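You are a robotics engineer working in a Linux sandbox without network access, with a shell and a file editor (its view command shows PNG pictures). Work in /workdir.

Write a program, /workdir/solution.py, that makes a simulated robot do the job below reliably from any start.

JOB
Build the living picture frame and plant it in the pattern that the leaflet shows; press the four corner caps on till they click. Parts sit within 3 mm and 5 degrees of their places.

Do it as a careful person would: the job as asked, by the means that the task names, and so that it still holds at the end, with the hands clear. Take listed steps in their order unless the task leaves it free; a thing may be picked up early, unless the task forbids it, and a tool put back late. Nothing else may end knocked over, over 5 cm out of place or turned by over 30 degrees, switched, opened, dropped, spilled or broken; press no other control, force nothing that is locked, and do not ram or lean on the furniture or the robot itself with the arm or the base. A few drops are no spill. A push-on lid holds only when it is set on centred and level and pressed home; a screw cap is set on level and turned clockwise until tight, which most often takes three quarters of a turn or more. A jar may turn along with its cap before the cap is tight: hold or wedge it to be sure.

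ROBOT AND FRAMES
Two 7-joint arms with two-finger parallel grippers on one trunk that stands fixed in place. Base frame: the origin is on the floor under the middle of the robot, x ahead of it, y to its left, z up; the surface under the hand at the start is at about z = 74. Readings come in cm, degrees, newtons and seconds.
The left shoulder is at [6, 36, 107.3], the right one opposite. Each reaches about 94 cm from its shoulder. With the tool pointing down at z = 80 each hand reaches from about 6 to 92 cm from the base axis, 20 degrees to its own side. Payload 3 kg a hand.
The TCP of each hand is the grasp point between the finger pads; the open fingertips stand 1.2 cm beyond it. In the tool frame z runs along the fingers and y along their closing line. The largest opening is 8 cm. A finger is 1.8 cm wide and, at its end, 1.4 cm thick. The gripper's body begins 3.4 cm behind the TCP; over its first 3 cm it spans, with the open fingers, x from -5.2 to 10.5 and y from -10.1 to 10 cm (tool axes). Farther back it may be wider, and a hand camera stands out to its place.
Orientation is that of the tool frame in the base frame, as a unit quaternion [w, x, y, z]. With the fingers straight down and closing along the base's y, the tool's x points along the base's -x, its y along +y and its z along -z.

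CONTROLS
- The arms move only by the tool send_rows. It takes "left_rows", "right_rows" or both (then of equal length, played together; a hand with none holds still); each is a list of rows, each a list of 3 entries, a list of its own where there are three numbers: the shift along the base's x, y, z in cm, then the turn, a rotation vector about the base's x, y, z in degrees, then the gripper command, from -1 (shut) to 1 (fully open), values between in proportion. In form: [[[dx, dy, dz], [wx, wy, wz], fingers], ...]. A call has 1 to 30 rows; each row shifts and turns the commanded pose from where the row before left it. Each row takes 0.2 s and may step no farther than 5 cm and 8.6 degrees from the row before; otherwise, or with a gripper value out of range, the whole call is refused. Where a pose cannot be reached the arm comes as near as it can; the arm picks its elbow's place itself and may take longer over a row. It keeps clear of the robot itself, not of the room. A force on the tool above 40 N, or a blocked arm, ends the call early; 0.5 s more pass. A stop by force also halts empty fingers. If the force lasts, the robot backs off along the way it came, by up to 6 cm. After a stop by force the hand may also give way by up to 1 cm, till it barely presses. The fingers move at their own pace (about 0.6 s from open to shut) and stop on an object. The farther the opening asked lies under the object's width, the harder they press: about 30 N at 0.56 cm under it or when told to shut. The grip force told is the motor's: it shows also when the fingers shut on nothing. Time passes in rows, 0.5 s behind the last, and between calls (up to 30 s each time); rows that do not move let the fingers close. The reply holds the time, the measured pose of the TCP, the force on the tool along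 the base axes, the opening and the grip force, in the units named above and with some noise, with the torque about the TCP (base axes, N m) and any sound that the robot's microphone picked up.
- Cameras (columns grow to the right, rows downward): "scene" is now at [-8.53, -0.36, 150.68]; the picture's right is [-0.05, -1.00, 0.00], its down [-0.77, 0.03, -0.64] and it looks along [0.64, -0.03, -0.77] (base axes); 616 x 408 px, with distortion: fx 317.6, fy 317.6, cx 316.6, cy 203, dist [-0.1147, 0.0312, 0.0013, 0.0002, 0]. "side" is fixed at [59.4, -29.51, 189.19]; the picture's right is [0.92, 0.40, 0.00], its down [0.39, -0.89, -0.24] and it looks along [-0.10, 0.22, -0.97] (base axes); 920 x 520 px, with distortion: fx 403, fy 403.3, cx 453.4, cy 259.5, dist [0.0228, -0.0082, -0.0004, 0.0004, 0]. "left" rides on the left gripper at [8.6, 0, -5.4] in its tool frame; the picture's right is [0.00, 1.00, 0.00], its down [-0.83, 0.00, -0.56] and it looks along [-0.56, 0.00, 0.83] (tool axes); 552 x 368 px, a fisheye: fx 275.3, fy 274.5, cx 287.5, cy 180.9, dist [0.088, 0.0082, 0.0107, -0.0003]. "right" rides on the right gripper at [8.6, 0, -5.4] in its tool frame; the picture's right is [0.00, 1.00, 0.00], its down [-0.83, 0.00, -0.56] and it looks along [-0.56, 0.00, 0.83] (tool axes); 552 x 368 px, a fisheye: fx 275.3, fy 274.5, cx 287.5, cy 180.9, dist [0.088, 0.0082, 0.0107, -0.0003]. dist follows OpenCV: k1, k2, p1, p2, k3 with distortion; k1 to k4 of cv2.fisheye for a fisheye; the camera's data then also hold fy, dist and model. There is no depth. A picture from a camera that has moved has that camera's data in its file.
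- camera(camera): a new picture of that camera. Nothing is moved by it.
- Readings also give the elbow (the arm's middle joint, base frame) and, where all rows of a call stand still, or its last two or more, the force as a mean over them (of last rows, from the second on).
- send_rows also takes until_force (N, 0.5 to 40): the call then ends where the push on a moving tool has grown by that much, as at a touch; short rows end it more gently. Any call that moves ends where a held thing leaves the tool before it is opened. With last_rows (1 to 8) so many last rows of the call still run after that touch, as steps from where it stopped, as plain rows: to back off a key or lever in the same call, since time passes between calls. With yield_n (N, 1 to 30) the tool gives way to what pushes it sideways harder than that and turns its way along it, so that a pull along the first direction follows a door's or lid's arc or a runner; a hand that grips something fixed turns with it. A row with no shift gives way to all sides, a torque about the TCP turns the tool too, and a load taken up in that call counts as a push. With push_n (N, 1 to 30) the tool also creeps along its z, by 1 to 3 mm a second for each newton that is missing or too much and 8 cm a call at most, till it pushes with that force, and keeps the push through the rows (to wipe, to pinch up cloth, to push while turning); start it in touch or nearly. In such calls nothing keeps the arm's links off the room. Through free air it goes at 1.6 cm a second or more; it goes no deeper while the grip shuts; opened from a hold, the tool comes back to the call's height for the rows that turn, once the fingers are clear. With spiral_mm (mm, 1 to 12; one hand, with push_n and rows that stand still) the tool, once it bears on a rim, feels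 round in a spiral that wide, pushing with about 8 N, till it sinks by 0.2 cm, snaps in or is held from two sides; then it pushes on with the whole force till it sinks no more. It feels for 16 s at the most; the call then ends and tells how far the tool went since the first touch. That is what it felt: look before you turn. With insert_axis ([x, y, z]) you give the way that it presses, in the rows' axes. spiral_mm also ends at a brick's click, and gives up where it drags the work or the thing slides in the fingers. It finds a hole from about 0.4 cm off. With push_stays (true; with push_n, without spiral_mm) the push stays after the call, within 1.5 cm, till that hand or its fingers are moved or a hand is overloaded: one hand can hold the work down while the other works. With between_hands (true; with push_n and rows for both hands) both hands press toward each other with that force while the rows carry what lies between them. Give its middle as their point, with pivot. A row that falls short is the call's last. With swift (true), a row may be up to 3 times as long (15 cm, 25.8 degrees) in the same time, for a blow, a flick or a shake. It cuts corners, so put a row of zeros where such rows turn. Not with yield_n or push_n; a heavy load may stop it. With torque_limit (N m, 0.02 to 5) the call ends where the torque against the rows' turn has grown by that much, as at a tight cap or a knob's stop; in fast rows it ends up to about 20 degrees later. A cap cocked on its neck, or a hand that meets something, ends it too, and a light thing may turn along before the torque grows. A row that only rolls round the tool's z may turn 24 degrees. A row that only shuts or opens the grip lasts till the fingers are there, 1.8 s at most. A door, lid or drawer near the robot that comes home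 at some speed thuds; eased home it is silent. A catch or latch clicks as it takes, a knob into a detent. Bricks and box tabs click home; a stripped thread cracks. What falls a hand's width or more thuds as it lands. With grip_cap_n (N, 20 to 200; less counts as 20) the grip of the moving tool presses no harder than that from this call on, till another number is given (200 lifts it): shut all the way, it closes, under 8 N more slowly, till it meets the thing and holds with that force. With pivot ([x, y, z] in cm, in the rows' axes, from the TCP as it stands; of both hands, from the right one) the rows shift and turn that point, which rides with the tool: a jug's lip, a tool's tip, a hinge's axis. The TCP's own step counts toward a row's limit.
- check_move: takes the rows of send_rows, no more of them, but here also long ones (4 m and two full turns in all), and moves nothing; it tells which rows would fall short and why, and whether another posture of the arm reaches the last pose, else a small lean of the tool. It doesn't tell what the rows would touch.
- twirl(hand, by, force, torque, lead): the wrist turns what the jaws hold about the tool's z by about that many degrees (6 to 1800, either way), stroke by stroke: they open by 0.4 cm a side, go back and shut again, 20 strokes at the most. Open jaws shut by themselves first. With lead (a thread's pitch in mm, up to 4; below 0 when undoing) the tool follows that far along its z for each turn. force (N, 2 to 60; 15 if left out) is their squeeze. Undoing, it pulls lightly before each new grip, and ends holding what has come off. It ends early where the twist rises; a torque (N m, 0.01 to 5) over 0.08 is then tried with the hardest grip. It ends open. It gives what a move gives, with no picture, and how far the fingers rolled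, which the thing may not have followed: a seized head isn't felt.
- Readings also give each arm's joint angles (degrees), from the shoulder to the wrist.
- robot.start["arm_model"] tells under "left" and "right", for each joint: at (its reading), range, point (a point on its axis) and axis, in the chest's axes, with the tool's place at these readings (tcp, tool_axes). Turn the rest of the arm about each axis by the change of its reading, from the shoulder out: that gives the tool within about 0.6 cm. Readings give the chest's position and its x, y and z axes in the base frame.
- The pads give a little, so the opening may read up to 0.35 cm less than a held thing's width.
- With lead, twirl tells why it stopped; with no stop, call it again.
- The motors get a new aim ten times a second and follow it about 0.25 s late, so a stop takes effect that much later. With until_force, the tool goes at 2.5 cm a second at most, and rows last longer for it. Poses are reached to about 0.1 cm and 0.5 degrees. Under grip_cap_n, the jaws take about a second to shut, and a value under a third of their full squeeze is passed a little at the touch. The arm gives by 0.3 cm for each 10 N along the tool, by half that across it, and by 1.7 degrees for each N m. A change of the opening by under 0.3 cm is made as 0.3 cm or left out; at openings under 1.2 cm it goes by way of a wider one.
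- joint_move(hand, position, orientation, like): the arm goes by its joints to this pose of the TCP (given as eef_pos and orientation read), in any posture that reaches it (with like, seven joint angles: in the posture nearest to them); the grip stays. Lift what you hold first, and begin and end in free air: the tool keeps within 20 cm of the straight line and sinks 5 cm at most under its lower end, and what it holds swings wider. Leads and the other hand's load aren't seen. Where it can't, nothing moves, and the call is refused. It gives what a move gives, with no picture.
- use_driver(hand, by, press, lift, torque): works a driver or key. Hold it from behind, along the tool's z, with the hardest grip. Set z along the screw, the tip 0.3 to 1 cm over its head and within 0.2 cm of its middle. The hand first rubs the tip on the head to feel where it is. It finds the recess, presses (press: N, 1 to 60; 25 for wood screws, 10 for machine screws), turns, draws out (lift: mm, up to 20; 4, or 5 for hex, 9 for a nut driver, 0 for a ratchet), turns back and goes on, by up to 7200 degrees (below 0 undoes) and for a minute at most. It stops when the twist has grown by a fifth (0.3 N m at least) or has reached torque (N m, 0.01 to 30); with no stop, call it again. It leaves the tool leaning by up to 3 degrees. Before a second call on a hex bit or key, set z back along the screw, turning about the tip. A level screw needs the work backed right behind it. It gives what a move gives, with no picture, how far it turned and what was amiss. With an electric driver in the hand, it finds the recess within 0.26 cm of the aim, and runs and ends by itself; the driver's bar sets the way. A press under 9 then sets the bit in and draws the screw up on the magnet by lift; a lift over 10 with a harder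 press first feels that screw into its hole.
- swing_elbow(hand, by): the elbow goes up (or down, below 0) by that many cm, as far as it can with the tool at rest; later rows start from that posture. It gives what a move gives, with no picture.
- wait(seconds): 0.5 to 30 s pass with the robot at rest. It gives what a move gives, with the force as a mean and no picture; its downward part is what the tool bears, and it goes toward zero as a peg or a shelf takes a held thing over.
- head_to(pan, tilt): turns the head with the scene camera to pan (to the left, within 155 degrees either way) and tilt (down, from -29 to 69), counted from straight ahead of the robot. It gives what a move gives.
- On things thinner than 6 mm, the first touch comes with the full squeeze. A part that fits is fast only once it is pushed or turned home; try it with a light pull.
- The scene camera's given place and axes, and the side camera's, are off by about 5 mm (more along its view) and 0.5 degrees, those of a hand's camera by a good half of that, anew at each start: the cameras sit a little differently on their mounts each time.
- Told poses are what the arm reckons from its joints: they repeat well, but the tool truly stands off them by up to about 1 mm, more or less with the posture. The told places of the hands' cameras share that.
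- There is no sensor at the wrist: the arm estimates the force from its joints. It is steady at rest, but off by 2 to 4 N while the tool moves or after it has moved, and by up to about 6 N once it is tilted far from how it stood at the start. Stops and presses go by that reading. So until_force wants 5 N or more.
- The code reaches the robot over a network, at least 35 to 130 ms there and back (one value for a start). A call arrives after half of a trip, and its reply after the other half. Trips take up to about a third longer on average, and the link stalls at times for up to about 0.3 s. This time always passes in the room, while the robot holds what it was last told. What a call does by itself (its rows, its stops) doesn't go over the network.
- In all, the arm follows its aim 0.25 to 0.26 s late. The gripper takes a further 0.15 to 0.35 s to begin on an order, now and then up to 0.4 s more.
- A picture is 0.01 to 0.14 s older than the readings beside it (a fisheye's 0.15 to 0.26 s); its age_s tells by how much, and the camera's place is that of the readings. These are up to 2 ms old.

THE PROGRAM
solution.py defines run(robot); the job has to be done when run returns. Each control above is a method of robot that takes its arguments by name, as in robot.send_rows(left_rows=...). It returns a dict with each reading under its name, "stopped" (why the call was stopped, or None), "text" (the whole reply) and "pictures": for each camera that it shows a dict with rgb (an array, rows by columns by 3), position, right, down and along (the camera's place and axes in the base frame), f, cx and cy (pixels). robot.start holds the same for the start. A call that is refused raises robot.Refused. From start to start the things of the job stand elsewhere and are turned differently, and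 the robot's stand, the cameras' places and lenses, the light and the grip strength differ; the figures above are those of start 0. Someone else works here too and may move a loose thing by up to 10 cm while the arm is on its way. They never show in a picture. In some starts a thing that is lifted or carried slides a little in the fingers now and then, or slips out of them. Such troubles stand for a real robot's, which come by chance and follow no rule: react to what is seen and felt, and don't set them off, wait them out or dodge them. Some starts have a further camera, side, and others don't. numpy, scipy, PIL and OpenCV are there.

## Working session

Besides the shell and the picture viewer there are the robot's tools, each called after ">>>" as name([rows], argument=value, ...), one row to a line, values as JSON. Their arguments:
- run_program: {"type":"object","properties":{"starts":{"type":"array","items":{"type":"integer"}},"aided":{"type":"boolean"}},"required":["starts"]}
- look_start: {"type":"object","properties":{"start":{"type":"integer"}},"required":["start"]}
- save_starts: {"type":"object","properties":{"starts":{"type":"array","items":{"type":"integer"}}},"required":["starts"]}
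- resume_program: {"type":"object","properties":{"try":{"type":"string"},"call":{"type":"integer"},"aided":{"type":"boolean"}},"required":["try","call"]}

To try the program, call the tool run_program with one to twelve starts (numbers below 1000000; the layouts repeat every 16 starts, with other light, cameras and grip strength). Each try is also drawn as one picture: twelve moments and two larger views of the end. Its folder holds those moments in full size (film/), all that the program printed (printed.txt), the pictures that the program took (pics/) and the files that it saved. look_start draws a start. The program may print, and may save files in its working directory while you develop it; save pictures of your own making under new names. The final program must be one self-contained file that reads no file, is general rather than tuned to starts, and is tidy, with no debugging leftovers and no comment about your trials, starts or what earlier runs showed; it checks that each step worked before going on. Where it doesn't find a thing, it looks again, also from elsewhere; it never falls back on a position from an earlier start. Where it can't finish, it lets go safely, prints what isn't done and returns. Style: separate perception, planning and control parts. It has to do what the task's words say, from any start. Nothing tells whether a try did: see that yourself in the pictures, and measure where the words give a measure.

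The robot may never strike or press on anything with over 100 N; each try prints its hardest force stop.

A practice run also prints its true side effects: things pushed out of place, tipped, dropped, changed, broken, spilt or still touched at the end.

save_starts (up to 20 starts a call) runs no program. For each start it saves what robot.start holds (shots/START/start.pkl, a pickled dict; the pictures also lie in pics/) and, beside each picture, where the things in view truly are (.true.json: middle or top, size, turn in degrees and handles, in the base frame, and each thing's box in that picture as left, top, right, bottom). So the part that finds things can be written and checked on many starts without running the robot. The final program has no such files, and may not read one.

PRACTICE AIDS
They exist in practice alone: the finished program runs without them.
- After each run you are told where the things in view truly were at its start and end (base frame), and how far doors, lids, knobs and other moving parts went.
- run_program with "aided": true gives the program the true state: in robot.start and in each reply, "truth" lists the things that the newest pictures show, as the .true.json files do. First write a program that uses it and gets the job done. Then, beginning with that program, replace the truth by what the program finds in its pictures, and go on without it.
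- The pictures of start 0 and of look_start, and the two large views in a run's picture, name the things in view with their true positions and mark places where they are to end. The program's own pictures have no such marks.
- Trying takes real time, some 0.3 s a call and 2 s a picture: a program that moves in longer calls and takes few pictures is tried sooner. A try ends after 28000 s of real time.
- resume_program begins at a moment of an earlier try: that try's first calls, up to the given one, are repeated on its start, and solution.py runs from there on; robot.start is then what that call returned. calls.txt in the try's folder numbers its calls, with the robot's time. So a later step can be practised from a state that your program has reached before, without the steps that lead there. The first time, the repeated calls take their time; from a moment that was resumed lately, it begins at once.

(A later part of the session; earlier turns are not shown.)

```bash
cd /workdir; grep -v -E '^\[[^]]*\]   (board|lined|rise|held|hold|elbow)' runs/042_start174/trace.txt | cut -c1-220 | sed -n 1,140p
```

```text
[13 p4 19s] cal [67.01  0.51 76.03  0.01  0.02  0.16] [ 0.04 -0.15 -0.05 -0.18 -0.04 -0.05] 4
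[17 p4 28s] touch 76.05
[17 p4 28s] cal [67.01  0.51 76.05  0.01  0.03  0.16] [ 0.04 -0.13 -0.07 -0.18 -0.04 -0.05] 4
[50 p14 72s] cal [67.02  0.59 76.17  0.01  0.05  0.17] [ 0.05 -0.19 -0.13 -0.31  0.01 -0.01] 4
[54 p14 81s] touch 76.16
[54 p14 81s] cal [67.02  0.59 76.16  0.02  0.06  0.16] [ 0.05 -0.19 -0.12 -0.3   0.01 -0.01] 4
[76 p21 108s] pattern ['purple', 'blue', 'gold', 'green', 'green', 'gold', 'blue', 'purple']
[76 p21 108s] mat [-21.12  34.62 -45.12  44.88]
[76 p21 108s] search 17.9s dropped [] new ['long side [65.0, -18.9, 77.0] t0', 'long side [65.0, -24.4, 77.0] t0', 'long divider [51.5, 0.5, 76.9] t0', 'short side [65.5, -47.8, 75.1] t90', 'short side [68.2, -34.4, 77.0
[76 p21 108s] search 10.7s dropped [] new ['gold plug [73.9, 19.4, 76.4] t0', 'green plug [85.0, 27.1, 76.5] t0', 'purple plug [67.5, 27.5, 76.4] t0', 'purple plug [80.8, 46.0, 76.3] t19', 'blue plug [75.8, 29.7, 76.4] t
[76 p21 108s] PLAN 3.3s long side [65.0, -24.4, 77.0] t0 -> long side at x 6.5, y 0.0 of the board r c1.2 o3.3 k0 g[4.9, -0.0, 0.9] yaw 0>90 tilt 0>0
[79 p22 141s]   track True [-0.01  0.   -0.01 -0.    0.05 -0.1 ] sup 0.99
[108 p26 181s]   examine True 1 [-0.04 -0.02  0.01] [0.05 0.22]
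[108 p26 181s] PLAN 1.4s long side [65.0, -18.9, 77.0] t0 -> long side at x -6.5, y 0.0 of the board r c1.1 o4.2 k0 g[-7.7, 0.0, 0.9] yaw 0>90 tilt 0>0
[111 p27 187s]   track True [ 0.   -0.01 -0.03  0.04 -0.1  -0.06] sup 0.97
[140 p31 227s]   examine True 1 [-0.02 -0.01 -0.  ] [0.02 0.19]
[140 p31 227s] PLAN 0.7s short side [68.2, -34.4, 77.0] t0 -> short side at x 0.0, y 12.3 of the board r c1.0 o4.2 k0 g[-2.3, 0.0, 0.9] yaw 90>0 tilt 10>10
[143 p32 233s]   track True [ 0.01  0.02 -0.    0.    0.04 -0.08] sup 0.99
[173 p36 274s]   examine True 1 [ 0.06  0.09 -0.01] [0.11 0.21]
[173 p36 274s] PLAN 3.1s short side [65.5, -47.8, 75.1] t90 -> short side at x 0.0, y -12.3 of the board r c15.3 o6.2 k0 g[-3.5, 1.3, 0.0] yaw 9>180 tilt 0>45 l c0.0 o4.2 k0 g[4.2, -0.0, 0.9] yaw -171>0 tilt 90>0
[176 p37 284s]   track True [ 0.01 -0.01 -0.04 -0.01  0.01  0.03] sup 0.99
[189 p39 308s]   track True [-0.13 -0.03 -0.06  0.24  0.01  0.11] sup 0.87
[218 p43 364s]   spiral None ["left joints allow a turn about the tool's z of: [270.0, -100.0]", 'the left tool went since the first touch: [-0.39, 0.37, -0.4]']
[225 p44 372s]   examine False 1 [0.02 0.14 0.91] [0.92 3.55]
[229 p45 377s]   examine False 2 [-0.08  0.03  0.83] [0.84 3.04]
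[232 p46 383s]   examine False 3 [-0.05  0.03  0.95] [0.95 3.66]
[232 p46 383s] Mishap: the short side at x 0.0, y -12.3 of the board does not sit in its place.
[249 p50 409s]   among 4.9s [ 0.04 -0.04 -0.12]
[249 p50 409s]   examine True 3 [-0.04 -0.06  0.01] [0.07 0.24]
[249 p50 409s]   examine True 4 [0.01 0.03 0.01] [0.03 0.39]
[249 p50 409s]   examine False 4 [-0.15  0.12  0.  ] [0.19 0.36]
[249 p50 409s] search 2.1s dropped [] new ['short side [66.9, -11.3, 79.5] t7'] missing [] MB 279
[249 p50 409s] PLAN 0.0s short side [66.9, -11.3, 79.5] t7 -> short side at x 0.0, y -12.3 of the board PRESS
[252 p50 440s]   spiral None ["right joints allow a turn about the tool's z of: [130.0, -240.0]", 'the right tool went since the first touch: [-0.08, 0.31, -0.08]']
[266 p54 459s]   among 5.0s [0.27 0.22 1.09]
[266 p54 459s]   examine True 4 [-0.06 -0.04  0.01] [0.08 0.35]
[266 p54 459s]   examine True 4 [ 0.01 -0.01  0.01] [0.02 0.13]
[266 p54 459s]   examine False 4 [-0.1   0.08 -0.  ] [0.12 0.72]
[266 p54 459s] search 2.0s dropped [] new ['short side [67.4, -11.2, 79.7] t5'] missing [] MB 279
[266 p54 459s] PLAN 0.0s short side [67.4, -11.2, 79.7] t5 -> short side at x 0.0, y -12.3 of the board PRESS
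[269 p54 483s]   spiral stopped in row 4 (right hand): it sank and bears again, or is held from two sides; the commanded pose is now the measured one ["right joints allow a turn about the tool's z of: [130.0, -240.0]", '
[269 p54 483s] !! [] stopped in row 4 (right hand): it sank and bears again, or is held from two sides; the commanded pose is now the measured one
[283 p58 502s]   among 5.7s [ 0.01 -0.04  0.08]
[283 p58 502s]   examine True 4 [-0.05 -0.01  0.  ] [0.05 0.39]
[283 p58 502s]   examine True 4 [0.01 0.03 0.01] [0.03 0.18]
[283 p58 502s]   examine True 4 [-0.05 -0.02  0.01] [0.06 0.04]
[283 p58 502s] search 1.6s dropped [] new ['short side [67.4, -11.2, 78.1] t0'] missing [] MB 279
[283 p58 502s] PLAN 1.7s cap [83.9, -40.5, 75.7] t0 -> cap at x 6.4, y 12.2 of the board r c4.6 o4.0 k0 g[-0.0, 0.0, 0.9] yaw 2>31 tilt 20>20
[286 p59 516s]   track True [-0.02 -0.    0.01  0.   -0.01  0.27] sup 0.99
[305 p60 543s] !! ['heard: snap'] None
[309 p60 548s] PLAN 1.1s cap [78.2, -14.4, 75.7] t0 -> cap at x 6.4, y -12.2 of the board r c1.7 o4.0 k0 g[-0.2, -0.2, 0.8] yaw -1>16 tilt 0>0
[312 p61 554s]   track True [ 0.01 -0.05  0.    0.   -0.01  0.11] sup 0.90
[330 p62 577s] !! ['heard: snap'] None
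[334 p62 582s] PLAN 0.3s cap [86.4, -35.3, 75.7] t0 -> cap at x -6.4, y 12.2 of the board r c3.4 o4.0 k0 g[-0.1, 0.0, 0.8] yaw 7>46 tilt 10>10
[337 p63 586s]   track True [-0.01 -0.01  0.   -0.   -0.01  0.14] sup 0.98
[356 p64 614s] !! ['heard: snap'] None
[360 p64 619s] PLAN 5.8s cap [51.1, -45.5, 74.9] t90 -> None r c1.8 o4.0 k0 g[0.0, 0.9, 0.3] yaw -90>0 tilt 0>0
[363 p65 631s]   track True [-0.03  0.    0.06 -0.    1.13 -0.  ] sup 0.93
[393 p70 674s] search 1.6s dropped [] new ['cap [72.8, -32.6, 75.8] t90'] missing [] MB 279
[393 p70 674s] PLAN 1.8s cap [72.8, -32.6, 75.8] t90 -> None r c0.8 o4.0 k0 g[0.0, 0.9, 0.0] yaw 1>16 tilt 0>0
[396 p71 682s]   track True [ 0.01  0.    0.15  0.   -0.89  0.  ] sup 0.99
[424 p76 722s] search 1.8s dropped [] new ['cap [58.7, -20.4, 75.8] t90'] missing [] MB 279
[424 p76 722s] PLAN 6.0s cap [58.7, -20.4, 75.8] t90 -> None r c0.9 o4.0 k0 g[0.0, 0.9, 0.0] yaw 17>47 tilt 0>0
[427 p77 734s]   track True [ 0.04  0.    0.05 -0.02 -0.03  0.  ] sup 0.97
[457 p82 778s] search 1.6s dropped [] new ['cap [70.9, -22.6, 75.8] t90'] missing [] MB 279
[457 p82 778s] PLAN 6.5s cap [70.9, -22.6, 75.8] t90 -> None r c0.9 o4.0 k0 g[0.0, 0.9, 0.0] yaw 48>18 tilt 0>0
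[460 p83 789s]   track True [-0.02  0.    0.09 -0.02  0.89 -0.  ] sup 0.94
[489 p88 829s] search 2.0s dropped [] new ['cap [58.9, -20.5, 75.8] t90'] missing [] MB 279
[489 p88 829s] PLAN 7.0s cap [58.9, -20.5, 75.8] t90 -> None r c0.9 o4.0 k0 g[0.9, -0.0, 0.0] yaw 18>48 tilt 0>0
[492 p89 842s]   track True [ 0.   -0.01  0.05 -0.37  0.02  0.  ] sup 0.96
[521 p94 882s] search 1.9s dropped [] new ['cap [70.9, -22.6, 75.8] t90'] missing [] MB 279
[521 p94 882s] PLAN 7.2s cap [70.9, -22.6, 75.8] t90 -> None r c0.9 o4.0 k0 g[0.0, 0.9, 0.0] yaw 49>19 tilt 0>0
[524 p95 894s]   track True [ 0.01 -0.    0.06 -0.02  0.22  0.  ] sup 0.91
[552 p100 935s] search 2.2s dropped [] new ['cap [58.8, -20.6, 75.8] t90'] missing [] MB 279
[552 p100 935s] PLAN 6.9s cap [58.8, -20.6, 75.8] t90 -> None r c0.8 o4.0 k0 g[0.0, 0.9, 0.0] yaw 20>35 tilt 0>0
[555 p101 948s]   track True [ 0.01  0.    0.08 -0.02 -1.19  0.  ] sup 0.97
[585 p106 990s] search 1.9s dropped [] new ['cap [70.9, -22.6, 75.8] t90'] missing [] MB 279
[585 p106 990s] PLAN 2.6s cap [70.9, -22.6, 75.8] t90 -> None r c8.0 o4.0 k0 g[0.0, 0.9, 0.3] yaw 35>-90 tilt 20>40
[589 p107 1000s]   track True [-0.01  0.01  0.24  0.01 -0.11 -0.  ] sup 0.95
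[617 p112 1045s] search 1.8s dropped [] new ['cap [59.0, -21.4, 75.7] t180'] missing [] MB 279
[617 p112 1045s] PLAN 5.1s cap [59.0, -21.4, 75.7] t180 -> None r c1.2 o4.0 k0 g[-0.1, 0.3, -0.8] yaw 9>39 tilt 0>0
[620 p113 1056s]   track True [ 0.01 -0.   -0.01 -0.    0.    0.42] sup 0.95
[650 p118 1099s] search 1.8s dropped [] new ['cap [71.0, -22.6, 75.7] t180'] missing [] MB 279
[650 p118 1099s] PLAN 4.2s cap [71.0, -22.6, 75.7] t180 -> None r c1.1 o4.0 k0 g[-0.2, 0.1, -0.8] yaw 30>15 tilt 0>0
[653 p119 1108s]   track True [-0.01 -0.01 -0.01 -0.    0.   -0.01] sup 0.95
[682 p124 1149s] search 2.0s dropped [] new ['cap [58.9, -20.6, 75.7] t180'] missing [] MB 279
[682 p124 1149s] PLAN 5.3s cap [58.9, -20.6, 75.7] t180 -> None r c1.1 o4.0 k0 g[0.3, -0.1, -0.8] yaw 15>30 tilt 0>0
[685 p125 1161s]   track True [-0.01  0.01 -0.01  0.    0.    0.41] sup 0.94
[714 p130 1202s] search 1.7s dropped [] new ['cap [71.0, -22.5, 75.7] t180'] missing [] MB 279
[714 p130 1202s] PLAN 3.8s cap [71.0, -22.5, 75.7] t180 -> None r c1.1 o4.0 k0 g[0.1, -0.3, -0.8] yaw 34>19 tilt 0>0
[717 p131 1212s]   track True [-0.02 -0.01 -0.01 -0.    0.01  0.14] sup 0.94
[745 p136 1250s] search 1.9s dropped [] new ['cap [58.9, -20.6, 75.7] t180'] missing [] MB 279
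[745 p136 1250s] PLAN 5.1s cap [58.9, -20.6, 75.7] t180 -> None r c1.2 o4.0 k0 g[-0.1, 0.3, -0.8] yaw 10>40 tilt 0>0
[748 p137 1260s]   track True [-0.04  0.03 -0.01 -0.    0.   -0.05] sup 0.94
[756 p137 1273s] !! [] stopped in row 4 (right hand): the held thing left the tool; the commanded pose is now the measured one
[756 p137 1273s] Mishap: the cap slipped out of the fingers.
[771 p141 1291s] search 2.1s dropped [] new ['cap [62.7, -21.2, 75.7] t180'] missing [] MB 279
[771 p141 1291s] PLAN 5.2s cap [62.7, -21.2, 75.7] t180 -> None r c1.2 o4.0 k0 g[0.0, 0.3, -0.8] yaw 39>24 tilt 0>0
[774 p142 1301s]   track True [ 0.    0.02 -0.01  0.   -0.    0.15] sup 0.96
[802 p147 1340s] search 2.0s dropped [] new ['cap [58.9, -20.5, 75.7] t180'] missing [] MB 279
[802 p147 1340s] PLAN 5.5s cap [58.9, -20.5, 75.7] t180 -> None r c1.1 o4.0 k0 g[-0.2, -0.2, -0.8] yaw 17>32 tilt 0>0
[805 p148 1352s]   track True [ 0.02 -0.   -0.01 -0.   -0.    0.11] sup 0.94
[835 p153 1395s] search 1.9s dropped [] new ['cap [71.0, -22.5, 75.7] t180'] missing [] MB 279
[835 p153 1395s] PLAN 4.3s cap [71.0, -22.5, 75.7] t180 -> None r c1.1 o4.0 k0 g[-0.1, 0.3, -0.8] yaw 42>12 tilt 0>0
[838 p154 1406s]   track True [-0.   -0.02 -0.01 -0.    0.01  0.24] sup 0.96
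[867 p159 1447s] search 2.1s dropped [] new ['cap [58.9, -20.5, 75.7] t180'] missing [] MB 279
[867 p159 1447s] PLAN 5.3s cap [58.9, -20.5, 75.7] t180 -> None r c1.1 o4.0 k0 g[-0.3, 0.1, -0.8] yaw 13>28 tilt 0>0
[870 p160 1458s]   track True [ 0.02 -0.03 -0.01  0.01  0.    0.04] sup 0.94
[899 p165 1500s] search 2.0s dropped [] new ['cap [71.0, -22.6, 75.7] t180'] missing [] MB 279
[899 p165 1500s] PLAN 4.3s cap [71.0, -22.6, 75.7] t180 -> None r c1.1 o4.0 k0 g[-0.2, -0.2, -0.8] yaw 29>14 tilt 0>0
[902 p166 1510s]   track True [ 0.01  0.01 -0.01 -0.01 -0.01  0.13] sup 0.93
[930 p171 1550s] search 2.2s dropped [] new ['cap [58.9, -20.5, 75.7] t180'] missing [] MB 279
[930 p171 1550s] PLAN 5.7s cap [58.9, -20.5, 75.7] t180 -> None r c1.1 o4.0 k0 g[0.3, -0.1, -0.8] yaw 18>33 tilt 0>0
[934 p172 1563s]   track True [ 0.01  0.01 -0.01  0.01 -0.    0.13] sup 0.95
[964 p177 1606s] search 1.8s dropped [] new ['cap [71.0, -22.5, 75.7] t180'] missing [] MB 279
[964 p177 1606s] PLAN 4.1s cap [71.0, -22.5, 75.7] t180 -> None r c1.1 o4.0 k0 g[-0.2, 0.1, -0.8] yaw 30>15 tilt 0>0
[967 p178 1616s]   track True [-0.02  0.02 -0.01 -0.    0.    0.18] sup 0.95
[996 p183 1655s] search 2.1s dropped [] new ['cap [59.0, -20.6, 75.7] t180'] missing [] MB 279
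[996 p183 1655s] PLAN 5.3s cap [59.0, -20.6, 75.7] t180 -> None r c1.1 o4.0 k0 g[0.2, 0.1, -0.8] yaw 18>33 tilt 0>0
[999 p184 1666s]   track True [ 0.02 -0.04 -0.01  0.02  0.    0.16] sup 0.95
[1011 p185 1684s] !! [] stopped in row 7 (right hand): the held thing left the tool; the commanded pose is now the measured one
[1011 p185 1684s] Mishap: the cap slipped out of the fingers.
[1028 p189 1705s] search 1.9s dropped [] new ['cap [70.9, -22.6, 75.7] t180'] missing [] MB 279
[1028 p189 1705s] PLAN 4.4s cap [70.9, -22.6, 75.7] t180 -> None r c1.1 o4.0 k0 g[-0.2, -0.2, -0.8] yaw 34>19 tilt 0>0
[1032 p190 1716s]   track True [-0.05  0.   -0.01  0.    0.01  0.13] sup 0.92
[1061 p195 1757s] search 2.2s dropped [] new ['cap [58.9, -20.6, 75.7] t180'] missing [] MB 279
[1061 p195 1757s] PLAN 5.7s cap [58.9, -20.6, 75.7] t180 -> None r c1.1 o4.0 k0 g[-0.3, 0.1, -0.8] yaw 16>31 tilt 0>0
[1064 p196 1769s]   track True [-0.    0.   -0.01  0.01  0.   -0.03] sup 0.94
[1094 p201 1812s] search 1.9s dropped [] new ['cap [71.0, -22.5, 75.7] t180'] missing [] MB 279
[1094 p201 1812s] PLAN 4.5s cap [71.0, -22.5, 75.7] t180 -> None r c1.1 o4.0 k0 g[-0.1, 0.3, -0.8] yaw 41>11 tilt 0>0
[1097 p202 1822s]   track True [ 0.02  0.03 -0.01 -0.    0.01  0.3 ] sup 0.96
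[1112 p203 1846s] Stopped, because no way was found to put in the cap at x -6.4, y -12.2 of the board. Not in place: cap at x -6.4, y -12.2 of the board; long divider at x 0.0, y 0.0 of the board; short divider at x 0.0,
[1117 p204 1852s] END cpu 257 MB 279
```

```bash
cd /workdir; python3 dev/judge.py 042; grep -E 'Mishap|PLAN|REPLANT|among|!!' runs/042_start177/trace.txt | cut -c1-200 | sed -n 1,120p
```

```text
042_start173 1016s long frame 0.11 0.0 0 0|short frame 0.08 0.0 0 0|long div 0.06 0.0 0 0|short div 0.09 0.0 0 1|plug 0.09 0.1 1 0
042_start174 not done
042_start175 1100s long frame 0.07 0.0 0 0|short frame 0.07 0.0 0 0|long div 0.08 0.0 0 0|short div 0.08 0.0 0 0|plug 0.08 0.1 1 0
042_start176 938s long frame 0.07 0.0 0 0|short frame 0.11 0.0 0 0|long div 0.04 0.0 0 0|short div 0.09 0.0 0 1|plug 0.11 0.1 1 0
042_start177 1921s long frame 0.08 0.0 0 0|short frame 0.01 0.0 0 0|long div 0.05 0.0 0 0|short div 0.10 0.0 0 0|plug 0.18 0.1 1 0
042_start178 1059s long frame 0.07 0.0 0 0|short frame 0.08 0.0 0 0|long div 0.06 0.0 0 0|short div 0.07 0.0 1 1|plug 0.15 0.1 1 0
042_start179 1079s long frame 0.06 0.0 0 0|short frame 0.06 0.0 0 0|long div 0.06 0.0 0 0|short div 0.07 0.0 0 1|plug 0.10 0.1 0 0
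042_start180 1013s long frame 0.10 0.0 0 0|short frame 0.12 0.0 0 0|long div 0.09 0.0 0 0|short div 0.09 0.0 0 0|plug 0.15 0.1 1 0
56 plugs mean [ 0.01 -0.  ] sd [0.04 0.06] largest [0.11 0.13 0.14 0.14 0.14 0.15 0.15 0.18]
[75 p21 109s] PLAN 3.6s long side [55.0, -19.5, 76.9] t0 -> long side at x 6.5, y 0.0 of the board r c0.6 o4.2 k0 g[-4.9, 0.0, 0.9] yaw 0>90 tilt 0>0
[107 p26 184s] PLAN 1.4s long side [54.0, -12.5, 76.9] t0 -> long side at x -6.5, y 0.0 of the board r c1.1 o4.2 k0 g[7.0, -0.0, 0.9] yaw -4>90 tilt 0>0
[139 p31 231s] PLAN 1.4s short side [61.5, -25.0, 76.9] t0 -> short side at x 0.0, y 12.3 of the board r c0.2 o4.2 k0 g[-0.7, 0.0, 0.9] yaw 0>0 tilt 0>0
[167 p36 275s] !! [] stopped in row 4 (right hand): it sank and bears again, or is held from two sides; the commanded pose is now the measured one
[179 p39 291s] Mishap: the short side at x 0.0, y 12.3 of the board does not sit in its place.
[192 p43 313s]   among 4.1s [-0.01 -0.01 -0.25]
[192 p43 313s] PLAN 0.0s short side [57.0, 17.7, 79.6] t5 -> short side at x 0.0, y 12.3 of the board PRESS
[209 p47 361s]   among 4.1s [ 0.2  -0.03 -0.81]
[209 p47 361s] PLAN 0.0s short side [57.4, 17.7, 79.7] t5 -> short side at x 0.0, y 12.3 of the board PRESS
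[228 p51 411s]   among 5.0s [ 0.21 -0.04 -0.84]
[228 p51 411s] PLAN 0.0s short side [57.7, 17.6, 79.7] t5 -> short side at x 0.0, y 12.3 of the board PRESS
[248 p55 463s]   among 4.6s [ 0.15 -0.07 -0.51]
[248 p55 463s] PLAN 1.3s short side [58.0, 17.6, 79.7] t5 -> short side at x 0.0, y 12.3 of the board l c0.1 o4.2 k0 g[0.0, -0.0, 0.9] yaw -3>-2 tilt 5>0
[295 p64 550s] Mishap: the short side at x 0.0, y 12.3 of the board does not sit in its place.
[308 p68 568s]   among 4.4s [-0.01  0.09  0.03]
[308 p68 568s] PLAN 1.2s short side [58.3, 17.9, 79.6] t6 -> short side at x 0.0, y 12.3 of the board l c0.3 o4.2 k0 g[-0.7, 0.0, 0.9] yaw -5>-5 tilt 6>0
[321 p70 596s] Mishap: the short side is stuck in the frame.
[337 p74 615s]   among 4.2s [ 0.02  0.22 -0.1 ]
[337 p74 615s] PLAN 1.2s short side [58.3, 18.0, 79.6] t5 -> short side at x 0.0, y 12.3 of the board l c1.2 o4.2 k0 g[-3.5, 0.0, 0.9] yaw -5>-5 tilt 5>0
[374 p80 685s] PLAN 0.4s short side [74.0, -28.7, 76.9] t0 -> short side at x 0.0, y -12.3 of the board r c0.5 o4.2 k0 g[-0.0, 0.0, 0.9] yaw 97>-5 tilt 0>0
[402 p84 730s] !! [] stopped in row 4 (right hand): it sank and bears again, or is held from two sides; the commanded pose is now the measured one
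[419 p88 751s] Mishap: the short side at x 0.0, y -12.3 of the board does not sit in its place.
[435 p92 771s]   among 5.6s [0.02 0.29 0.03]
[435 p92 771s] PLAN 0.0s short side [56.2, -6.3, 79.6] t5 -> short side at x 0.0, y -12.3 of the board PRESS
[456 p96 826s]   among 5.3s [0.04 0.08 0.26]
[456 p96 826s] PLAN 0.0s short side [56.3, -6.2, 79.7] t5 -> short side at x 0.0, y -12.3 of the board PRESS
[475 p100 879s]   among 5.5s [-0.03  0.05  0.01]
[475 p100 879s] PLAN 0.0s short side [56.3, -6.0, 79.7] t5 -> short side at x 0.0, y -12.3 of the board PRESS
[495 p104 932s]   among 5.5s [-0.01  0.04 -0.03]
[495 p104 932s] PLAN 1.1s short side [56.3, -6.0, 79.6] t5 -> short side at x 0.0, y -12.3 of the board r c0.2 o4.2 k0 g[0.0, -0.0, 0.9] yaw -5>-5 tilt 5>0
[521 p109 977s] !! [] stopped in row 4 (right hand): it sank and bears again, or is held from two sides; the commanded pose is now the measured one
[537 p113 997s] Mishap: the short side at x 0.0, y -12.3 of the board does not sit in its place.
[550 p117 1014s]   among 5.1s [-0.04 -0.11 -0.01]
[550 p117 1014s] PLAN 1.0s short side [56.2, -6.2, 79.6] t5 -> short side at x 0.0, y -12.3 of the board r c0.2 o4.2 k0 g[0.0, -0.0, 0.9] yaw -5>-5 tilt 5>0
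[602 p127 1087s] PLAN 3.4s cap [68.9, -32.5, 75.7] t0 -> cap at x 6.4, y 12.2 of the board r c2.7 o4.0 k0 g[0.1, 0.1, 0.8] yaw 4>40 tilt 10>10
[623 p129 1122s] !! ['heard: snap'] None
[627 p129 1127s] PLAN 2.3s cap [64.5, -38.7, 75.7] t0 -> cap at x 6.4, y -12.2 of the board r c1.3 o4.0 k0 g[0.0, -0.0, 0.8] yaw -0>25 tilt 0>0
[646 p131 1161s] !! ['heard: snap'] stopped in row 4 (right hand): it sank and bears again, or is held from two sides; the commanded pose is now the measured one
[649 p131 1166s] PLAN 1.7s cap [52.4, -37.8, 75.7] t0 -> cap at x -6.4, y 12.2 of the board r c1.3 o4.0 k0 g[-0.0, 0.0, 0.8] yaw -9>55 tilt 0>0
[672 p133 1201s] !! ['heard: snap'] None
[676 p133 1206s] PLAN 0.9s cap [70.9, -18.2, 75.5] t0 -> cap at x -6.4, y -12.2 of the board r c1.5 o4.0 k0 g[0.0, -0.0, 0.8] yaw -1>40 tilt 0>0
[698 p135 1239s] !! ['heard: snap'] None
[702 p135 1244s] PLAN 0.9s long divider [41.4, 5.5, 76.8] t0 -> long divider at x 0.0, y 0.0 of the board l c0.6 o3.0 k0 g[3.5, -0.0, 0.9] yaw -90>-95 tilt 0>0
[734 p139 1292s] PLAN 1.7s short divider [44.5, -35.0, 76.6] t0 -> short divider at x 0.0, y 0.0 of the board r c0.5 o3.0 k0 g[-2.1, 0.0, 0.9] yaw 0>-5 tilt 0>0
[766 p143 1342s] PLAN 1.1s short divider [44.5, -26.0, 76.6] t0 -> short divider at x 0.0, y 5.8 of the board r c0.5 o3.0 k0 g[2.1, 0.0, 0.9] yaw 0>-5 tilt 0>0
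[794 p147 1384s] PLAN 0.6s short divider [44.5, -30.5, 76.6] t0 -> short divider at x 0.0, y -5.8 of the board r c0.5 o3.0 k0 g[-2.1, 0.0, 0.9] yaw 0>-5 tilt 0>0
[821 p151 1426s] PLAN 0.3s purple plug [51.4, 48.2, 76.4] t0 -> purple plug at x 2.9, y 8.7 of the board l c0.8 o6.7 k0 g[-0.0, -0.0, 1.8] yaw 56>-5 tilt 0>0
[854 p156 1474s] PLAN 0.3s blue plug [72.5, 49.6, 76.4] t0 -> blue plug at x 2.9, y 2.9 of the board l c0.9 o6.7 k0 g[0.0, -0.0, 1.8] yaw -8>-95 tilt 0>0
[881 p161 1514s] PLAN 0.2s gold plug [67.3, 28.5, 76.4] t0 -> gold plug at x 2.9, y -2.9 of the board l c1.0 o6.7 k0 g[0.0, 0.0, 1.8] yaw -45>-95 tilt 0>0
[908 p166 1551s] PLAN 0.3s green plug [46.5, 27.4, 76.4] t0 -> green plug at x 2.9, y -8.7 of the board l c0.9 o6.7 k0 g[0.0, 0.0, 1.8] yaw -1>-95 tilt 0>0
[920 p168 1571s] !! [] stopped in row 6 (left hand): the held thing left the tool; the commanded pose is now the measured one
[920 p168 1571s] Mishap: the plug slipped out of the fingers.
[933 p171 1588s] PLAN 0.3s green plug [46.4, 28.0, 76.4] t0 -> green plug at x 2.9, y -8.7 of the board l c1.2 o6.7 k0 g[0.0, 0.0, 1.8] yaw -91>-95 tilt 0>0
[947 p173 1609s] !! [] stopped in row 6 (left hand): the held thing left the tool; the commanded pose is now the measured one
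[947 p173 1609s] Mishap: the plug slipped out of the fingers.
[962 p176 1630s] PLAN 0.3s green plug [75.0, 36.7, 76.4] t0 -> green plug at x 2.9, y -8.7 of the board l c1.2 o6.7 k0 g[0.0, -0.0, 1.8] yaw -86>-95 tilt 0>0
[991 p181 1675s] PLAN 0.2s green plug [45.9, 27.9, 76.4] t0 -> green plug at x -2.9, y 8.7 of the board l c2.2 o6.7 k0 g[0.0, -0.0, 1.8] yaw -181>-5 tilt 0>0
[1018 p186 1716s] PLAN 0.1s gold plug [61.1, 37.4, 76.4] t0 -> gold plug at x -2.9, y 2.9 of the board l c2.3 o6.7 k0 g[0.0, 0.0, 1.8] yaw -39>-95 tilt 0>0
[1040 p190 1748s] Mishap: the gold plug at x -2.9, y 2.9 of the board may hang askew and has to be taken anew.
[1066 p195 1789s] PLAN 0.3s gold plug [49.1, -13.5, 76.4] t0 -> gold plug at x -2.9, y 2.9 of the board r c2.1 o6.7 k0 g[-0.0, 0.0, 1.8] yaw 40>85 tilt 0>0
[1094 p200 1831s] PLAN 0.1s blue plug [39.0, 45.7, 76.4] t0 -> blue plug at x -2.9, y -2.9 of the board l c2.5 o6.7 k0 g[0.3, 0.0, 1.8] yaw 27>-95 tilt 10>10
[1123 p205 1874s] PLAN 0.2s purple plug [59.5, 23.9, 76.4] t0 -> purple plug at x -2.9, y -8.7 of the board l c2.7 o6.7 k0 g[0.0, 0.3, 1.8] yaw -76>-95 tilt 10>10
```

```bash
cd /workdir; sed -n 1,200p runs/042_start177/trace.txt | awk -F'[][ ]' '$2>=76 && $2<=375' | cut -c1-230
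```

```text
[78 p22 143s]   track True [-0.01 -0.04 -0.01  0.04  0.04 -0.03] sup 0.98
[83 p22 151s]   hold 1.97
[89 p23 161s]   held [-0.02 -0.01  0.   -0.04  0.34 -0.03] sup 0.90
[92 p24 164s]   held [-0.01 -0.01  0.02  0.01  0.07 -0.01] sup 0.92
[92 p24 164s]   board [-0.02 -0.    0.01] 0.99 [0. 0. 0.]
[96 p24 169s]   lined [-0.07  0.  ] [-0.03  0.26  0.34]
[97 p24 171s]   rise 4.13 [-0.03 -0.02] F [1.5 0.3 1.2]
[99 p25 172s]   held [-0.   -0.   -0.   -0.01  0.04 -0.11] sup 0.94
[101 p25 178s]   rise -0.00 [ 0.11 -0.01] F [-2.2  0.8  2.3]
[107 p26 184s]   board [ 0.04 -0.02  0.06] 0.95 [-0.02 -0.    0.01]
[107 p26 184s]   examine True 1 [-0.05 -0.03  0.  ] [0.06 0.36]
[107 p26 184s] PLAN 1.4s long side [54.0, -12.5, 76.9] t0 -> long side at x -6.5, y 0.0 of the board r c1.1 o4.2 k0 g[7.0, -0.0, 0.9] yaw -4>90 tilt 0>0
[111 p27 192s]   track True [ 0.03 -0.   -0.02 -0.02  0.04  0.05] sup 0.98
[116 p27 199s]   hold 1.97
[121 p28 208s]   held [-0.01 -0.01 -0.   -0.02  0.12 -0.24] sup 0.91
[124 p29 212s]   held [ 0.01 -0.01 -0.   -0.09 -0.16  0.  ] sup 0.91
[124 p29 212s]   board [0.03 0.04 0.12] 0.89 [ 0.02 -0.02  0.07]
[128 p29 217s]   lined [ 0.01 -0.03] [ 0.03  0.15 -0.32]
[129 p29 218s]   rise 4.09 [-0.02  0.03] F [-0.1  0.   0.5]
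[131 p30 220s]   held [ 0.01 -0.01 -0.02 -0.08 -0.13 -0.15] sup 0.92
[133 p30 225s]   rise -0.06 [-0.21  0.02] F [-0.2  0.   1.3]
[139 p31 231s]   board [-0.12 -0.03 -0.12] 0.83 [0.05 0.02 0.18]
[139 p31 231s]   examine True 1 [-0.01 -0.01 -0.  ] [0.01 0.39]
[139 p31 231s] PLAN 1.4s short side [61.5, -25.0, 76.9] t0 -> short side at x 0.0, y 12.3 of the board r c0.2 o4.2 k0 g[-0.7, 0.0, 0.9] yaw 0>0 tilt 0>0
[142 p32 238s]   track True [ 0.   -0.01 -0.01 -0.   -0.03  0.05] sup 0.99
[147 p32 246s]   hold 1.97
[152 p33 255s]   held [-0.02 -0.01 -0.   -0.04 -0.09  0.06] sup 0.95
[155 p34 258s]   held [ 0.   -0.01 -0.01 -0.07 -0.2   0.1 ] sup 0.92
[155 p34 258s]   board [-0.04 -0.04 -0.12] 0.94 [-0.08 -0.    0.07]
[159 p34 264s]   lined [-0.01  0.04] [-0.34 -0.27  0.17]
[160 p34 266s]   rise 2.38 [-0.02 -0.  ] F [-1.5  1.3  2.2]
[162 p35 267s]   held [ 0.   -0.   -0.01 -0.02 -0.08 -0.1 ] sup 0.95
[164 p35 270s]   rise 2.00 [0.08 0.06] F [-2.5 -0.2  2.4]
[166 p36 271s]   held [ 0.01 -0.   -0.   -0.02 -0.44 -0.  ] sup 0.97
[167 p36 275s]   spiral stopped in row 4 (right hand): it sank and bears again, or is held from two sides; the commanded pose is now the measured one ["right joints allow a turn about the tool's z of: [90.0, -280.0]", 'the right t
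[167 p36 275s] !! [] stopped in row 4 (right hand): it sank and bears again, or is held from two sides; the commanded pose is now the measured one
[173 p37 281s]   board [-0.01 -0.01 -0.08] 0.96 [-0.11 -0.04 -0.05]
[173 p37 281s]   examine False 1 [ 0.02 -0.03  0.98] [0.98 1.48]
[176 p38 285s]   examine False 2 [0.08 0.02 1.29] [1.29 3.42]
[179 p39 291s]   examine False 3 [0.02 0.02 1.16] [1.16 1.88]
[179 p39 291s] Mishap: the short side at x 0.0, y 12.3 of the board does not sit in its place.
[192 p43 313s]   board [ 0.   -0.01 -0.  ] 0.81 [-0.12 -0.05 -0.14]
[192 p43 313s]   among 4.1s [-0.01 -0.01 -0.25]
[192 p43 313s]   examine True 3 [-0.03 -0.01  0.01] [0.03 0.24]
[192 p43 313s]   examine True 4 [0.05 0.06 0.01] [0.08 0.18]
[192 p43 313s]   examine False 4 [-0.09  0.04  0.01] [0.1 0.1]
[192 p43 313s] search 2.2s dropped [] new ['short side [57.0, 17.7, 79.6] t5'] missing [] MB 279
[192 p43 313s] PLAN 0.0s short side [57.0, 17.7, 79.6] t5 -> short side at x 0.0, y 12.3 of the board PRESS
[195 p43 343s]   spiral None ["left joints allow a turn about the tool's z of: [250.0, -150.0]", 'the left tool went since the first touch: [0.34, 0.17, -0.01]']
[209 p47 361s]   board [ 0. -0.  0.] 0.81 [-0.13 -0.06 -0.39]
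[209 p47 361s]   among 4.1s [ 0.2  -0.03 -0.81]
[209 p47 361s]   examine True 4 [-0.06  0.07  0.02] [0.1  0.16]
[209 p47 361s]   examine True 4 [0.06 0.07 0.01] [0.09 0.19]
[209 p47 361s]   examine False 4 [-0.09  0.07 -0.  ] [0.11 0.94]
[209 p47 361s] search 2.1s dropped [] new ['short side [57.4, 17.7, 79.7] t5'] missing [] MB 279
[209 p47 361s] PLAN 0.0s short side [57.4, 17.7, 79.7] t5 -> short side at x 0.0, y 12.3 of the board PRESS
[212 p47 391s]   spiral None ["left joints allow a turn about the tool's z of: [250.0, -150.0]", 'the left tool went since the first touch: [0.04, -0.4, -0.03]']
[228 p51 411s]   board [ 0. -0.  0.] 0.81 [ 0.07 -0.1  -1.2 ]
[228 p51 411s]   among 5.0s [ 0.21 -0.04 -0.84]
[228 p51 411s]   examine True 4 [-0.07  0.08  0.03] [0.11 0.18]
[228 p51 411s]   examine True 4 [0.06 0.07 0.02] [0.09 0.17]
[228 p51 411s]   examine False 4 [-0.09  0.1   0.  ] [0.14 1.05]
[228 p51 411s] search 2.7s dropped [] new ['short side [57.7, 17.6, 79.7] t5'] missing [] MB 279
[228 p51 411s] PLAN 0.0s short side [57.7, 17.6, 79.7] t5 -> short side at x 0.0, y 12.3 of the board PRESS
[231 p51 442s]   spiral None ["left joints allow a turn about the tool's z of: [250.0, -150.0]", 'the left tool went since the first touch: [0.28, -0.25, 0.02]']
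[241 p53 454s]   elbow left 24.8 24.8
[245 p54 459s]   elbow left 23.2 23.2
[248 p55 463s]   board [ 0. -0. -0.] 0.82 [ 0.28 -0.14 -2.03]
[248 p55 463s]   among 4.6s [ 0.15 -0.07 -0.51]
[248 p55 463s]   examine True 3 [-0.05  0.05  0.02] [0.07 0.13]
[248 p55 463s]   examine True 4 [0.06 0.03 0.03] [0.07 0.26]
[248 p55 463s]   examine False 4 [-0.05  0.    0.  ] [0.05 0.54]
[248 p55 463s] search 2.4s dropped [] new ['short side [58.0, 17.6, 79.7] t5'] missing [] MB 279
[248 p55 463s] PLAN 1.3s short side [58.0, 17.6, 79.7] t5 -> short side at x 0.0, y 12.3 of the board l c0.1 o4.2 k0 g[0.0, -0.0, 0.9] yaw -3>-2 tilt 5>0
[249 p55 473s]   elbow left 25.4 25.4
[250 p55 474s]   elbow left 25.4 25.4
[253 p56 478s]   track True [-0.01 -0.03 -0.05 -0.08  0.43 -0.1 ] sup 0.97
[258 p56 487s]   hold 1.97
[261 p57 490s]   board [-0.01  0.02 -0.01] 0.94 [ 0.43 -0.21 -2.54]
[263 p57 493s]   elbow left 32.2 32.2
[266 p58 496s]   held [ 0.05  0.01 -0.07  0.02  0.27 -0.16] sup 0.92
[267 p58 497s]   elbow left 35.2 35.2
[270 p59 500s]   held [ 0.01  0.   -0.02  0.01 -0.09 -0.13] sup 0.97
[270 p59 500s]   board [-0.02 -0.03  0.02] 0.96 [ 0.42 -0.19 -2.55]
[274 p59 506s]   lined [0.01 0.  ] [-0.05  0.03  0.04]
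[275 p59 508s]   rise 2.37 [0.03 0.06] F [0.5 3.2 1.4]
[277 p60 509s]   held [-0.    0.    0.   -0.02 -0.07  0.07] sup 0.96
[279 p60 512s]   rise 2.08 [0.02 0.11] F [0.  1.  0.9]
[281 p61 513s]   held [ 0.02 -0.    0.02 -0.04 -1.17 -0.09] sup 0.97
[282 p61 531s]   spiral None ["left joints allow a turn about the tool's z of: [260.0, -140.0]", 'the left tool went since the first touch: [0.22, 0.35, -0.5]']
[288 p62 538s]   board [-0.22  0.19 -2.6 ] 0.92 [ 0.4  -0.22 -2.53]
[288 p62 538s]   examine False 1 [-0.12  0.22  1.1 ] [1.12 1.71]
[289 p62 540s]   elbow left 29.2 12.6
[292 p63 544s]   examine False 2 [-0.11  0.25  1.12] [1.15 2.01]
[295 p64 550s]   examine False 3 [-0.1   0.17  1.17] [1.19 2.29]
[295 p64 550s] Mishap: the short side at x 0.0, y 12.3 of the board does not sit in its place.
[308 p68 568s]   board [ 0. -0. -0.] 0.83 [ 0.19 -0.03 -5.13]
[308 p68 568s]   among 4.4s [-0.01  0.09  0.03]
[308 p68 568s]   examine True 3 [-0.04  0.06  0.02] [0.08 0.22]
[308 p68 568s]   examine True 4 [0.07 0.03 0.03] [0.08 0.27]
[308 p68 568s]   examine False 4 [-0.1   0.05  0.  ] [0.11 0.45]
[308 p68 568s] search 2.2s dropped [] new ['short side [58.3, 17.9, 79.6] t6'] missing [] MB 279
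[308 p68 568s] PLAN 1.2s short side [58.3, 17.9, 79.6] t6 -> short side at x 0.0, y 12.3 of the board l c0.3 o4.2 k0 g[-0.7, 0.0, 0.9] yaw -5>-5 tilt 6>0
[311 p69 581s]   track True [ 0.   -0.   -0.02 -0.1  -0.24 -0.1 ] sup 0.97
[316 p69 589s]   hold 1.97
[319 p70 592s]   board None 0.46 [ 0.19  0.07 -5.1 ]
[321 p70 596s] Mishap: the short side is stuck in the frame.
[330 p72 606s]   elbow left 23.2 23.2
[334 p73 610s]   elbow left 26.2 26.2
[337 p74 615s]   board [ 0.  0. -0.] 0.83 [ 0.19  0.07 -5.1 ]
[337 p74 615s]   among 4.2s [ 0.02  0.22 -0.1 ]
[337 p74 615s]   examine True 4 [-0.03  0.06  0.03] [0.07 0.25]
[337 p74 615s]   examine True 4 [0.08 0.04 0.03] [0.1 0.3]
[337 p74 615s]   examine False 4 [-0.11  0.17  1.12] [1.14 2.7 ]
[337 p74 615s] search 2.3s dropped [] new ['short side [58.3, 18.0, 79.6] t5'] missing [] MB 279
[337 p74 615s] PLAN 1.2s short side [58.3, 18.0, 79.6] t5 -> short side at x 0.0, y 12.3 of the board l c1.2 o4.2 k0 g[-3.5, 0.0, 0.9] yaw -5>-5 tilt 5>0
[340 p75 626s]   track True [ 0.04 -0.02 -0.03 -0.04 -0.4  -0.12] sup 0.98
[345 p75 634s]   hold 1.97
[349 p76 638s]   board [-0.02  0.02  0.02] 0.88 [ 0.23  0.29 -5.2 ]
[351 p76 642s]   elbow left 24.9 24.8
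[354 p77 644s]   held [ 0.04  0.01 -0.09  0.06  0.12  0.01] sup 0.89
[355 p77 646s]   elbow left 25.4 25.4
[358 p78 649s]   held [ 0.02  0.   -0.03 -0.01 -0.06  0.13] sup 0.97
[358 p78 649s]   board [ 0.04 -0.01 -0.01] 0.89 [ 0.21  0.31 -5.18]
[362 p78 654s]   lined [ 0.04 -0.02] [ 0.1  -0.16  0.05]
[363 p78 656s]   rise 2.83 [0.01 0.01] F [0.2 1.3 1.5]
[365 p79 657s]   held [ 0.02  0.    0.01  0.04 -0.32 -0.07] sup 0.98
[366 p79 677s]   spiral None ["left joints allow a turn about the tool's z of: [260.0, -150.0]", 'the left tool went since the first touch: [0.29, 0.22, -0.07]']
[368 p79 679s]   rise 0.06 [0.21 0.18] F [1.8 1.8 1. ]
[374 p80 685s]   board [ 0.12 -0.01 -0.19] 0.88 [ 0.25  0.29 -5.18]
[374 p80 685s]   examine True 1 [0.03 0.1  0.01] [0.1  0.88]
[374 p80 685s] PLAN 0.4s short side [74.0, -28.7, 76.9] t0 -> short side at x 0.0, y -12.3 of the board r c0.5 o4.2 k0 g[-0.0, 0.0, 0.9] yaw 97>-5 tilt 0>0
```

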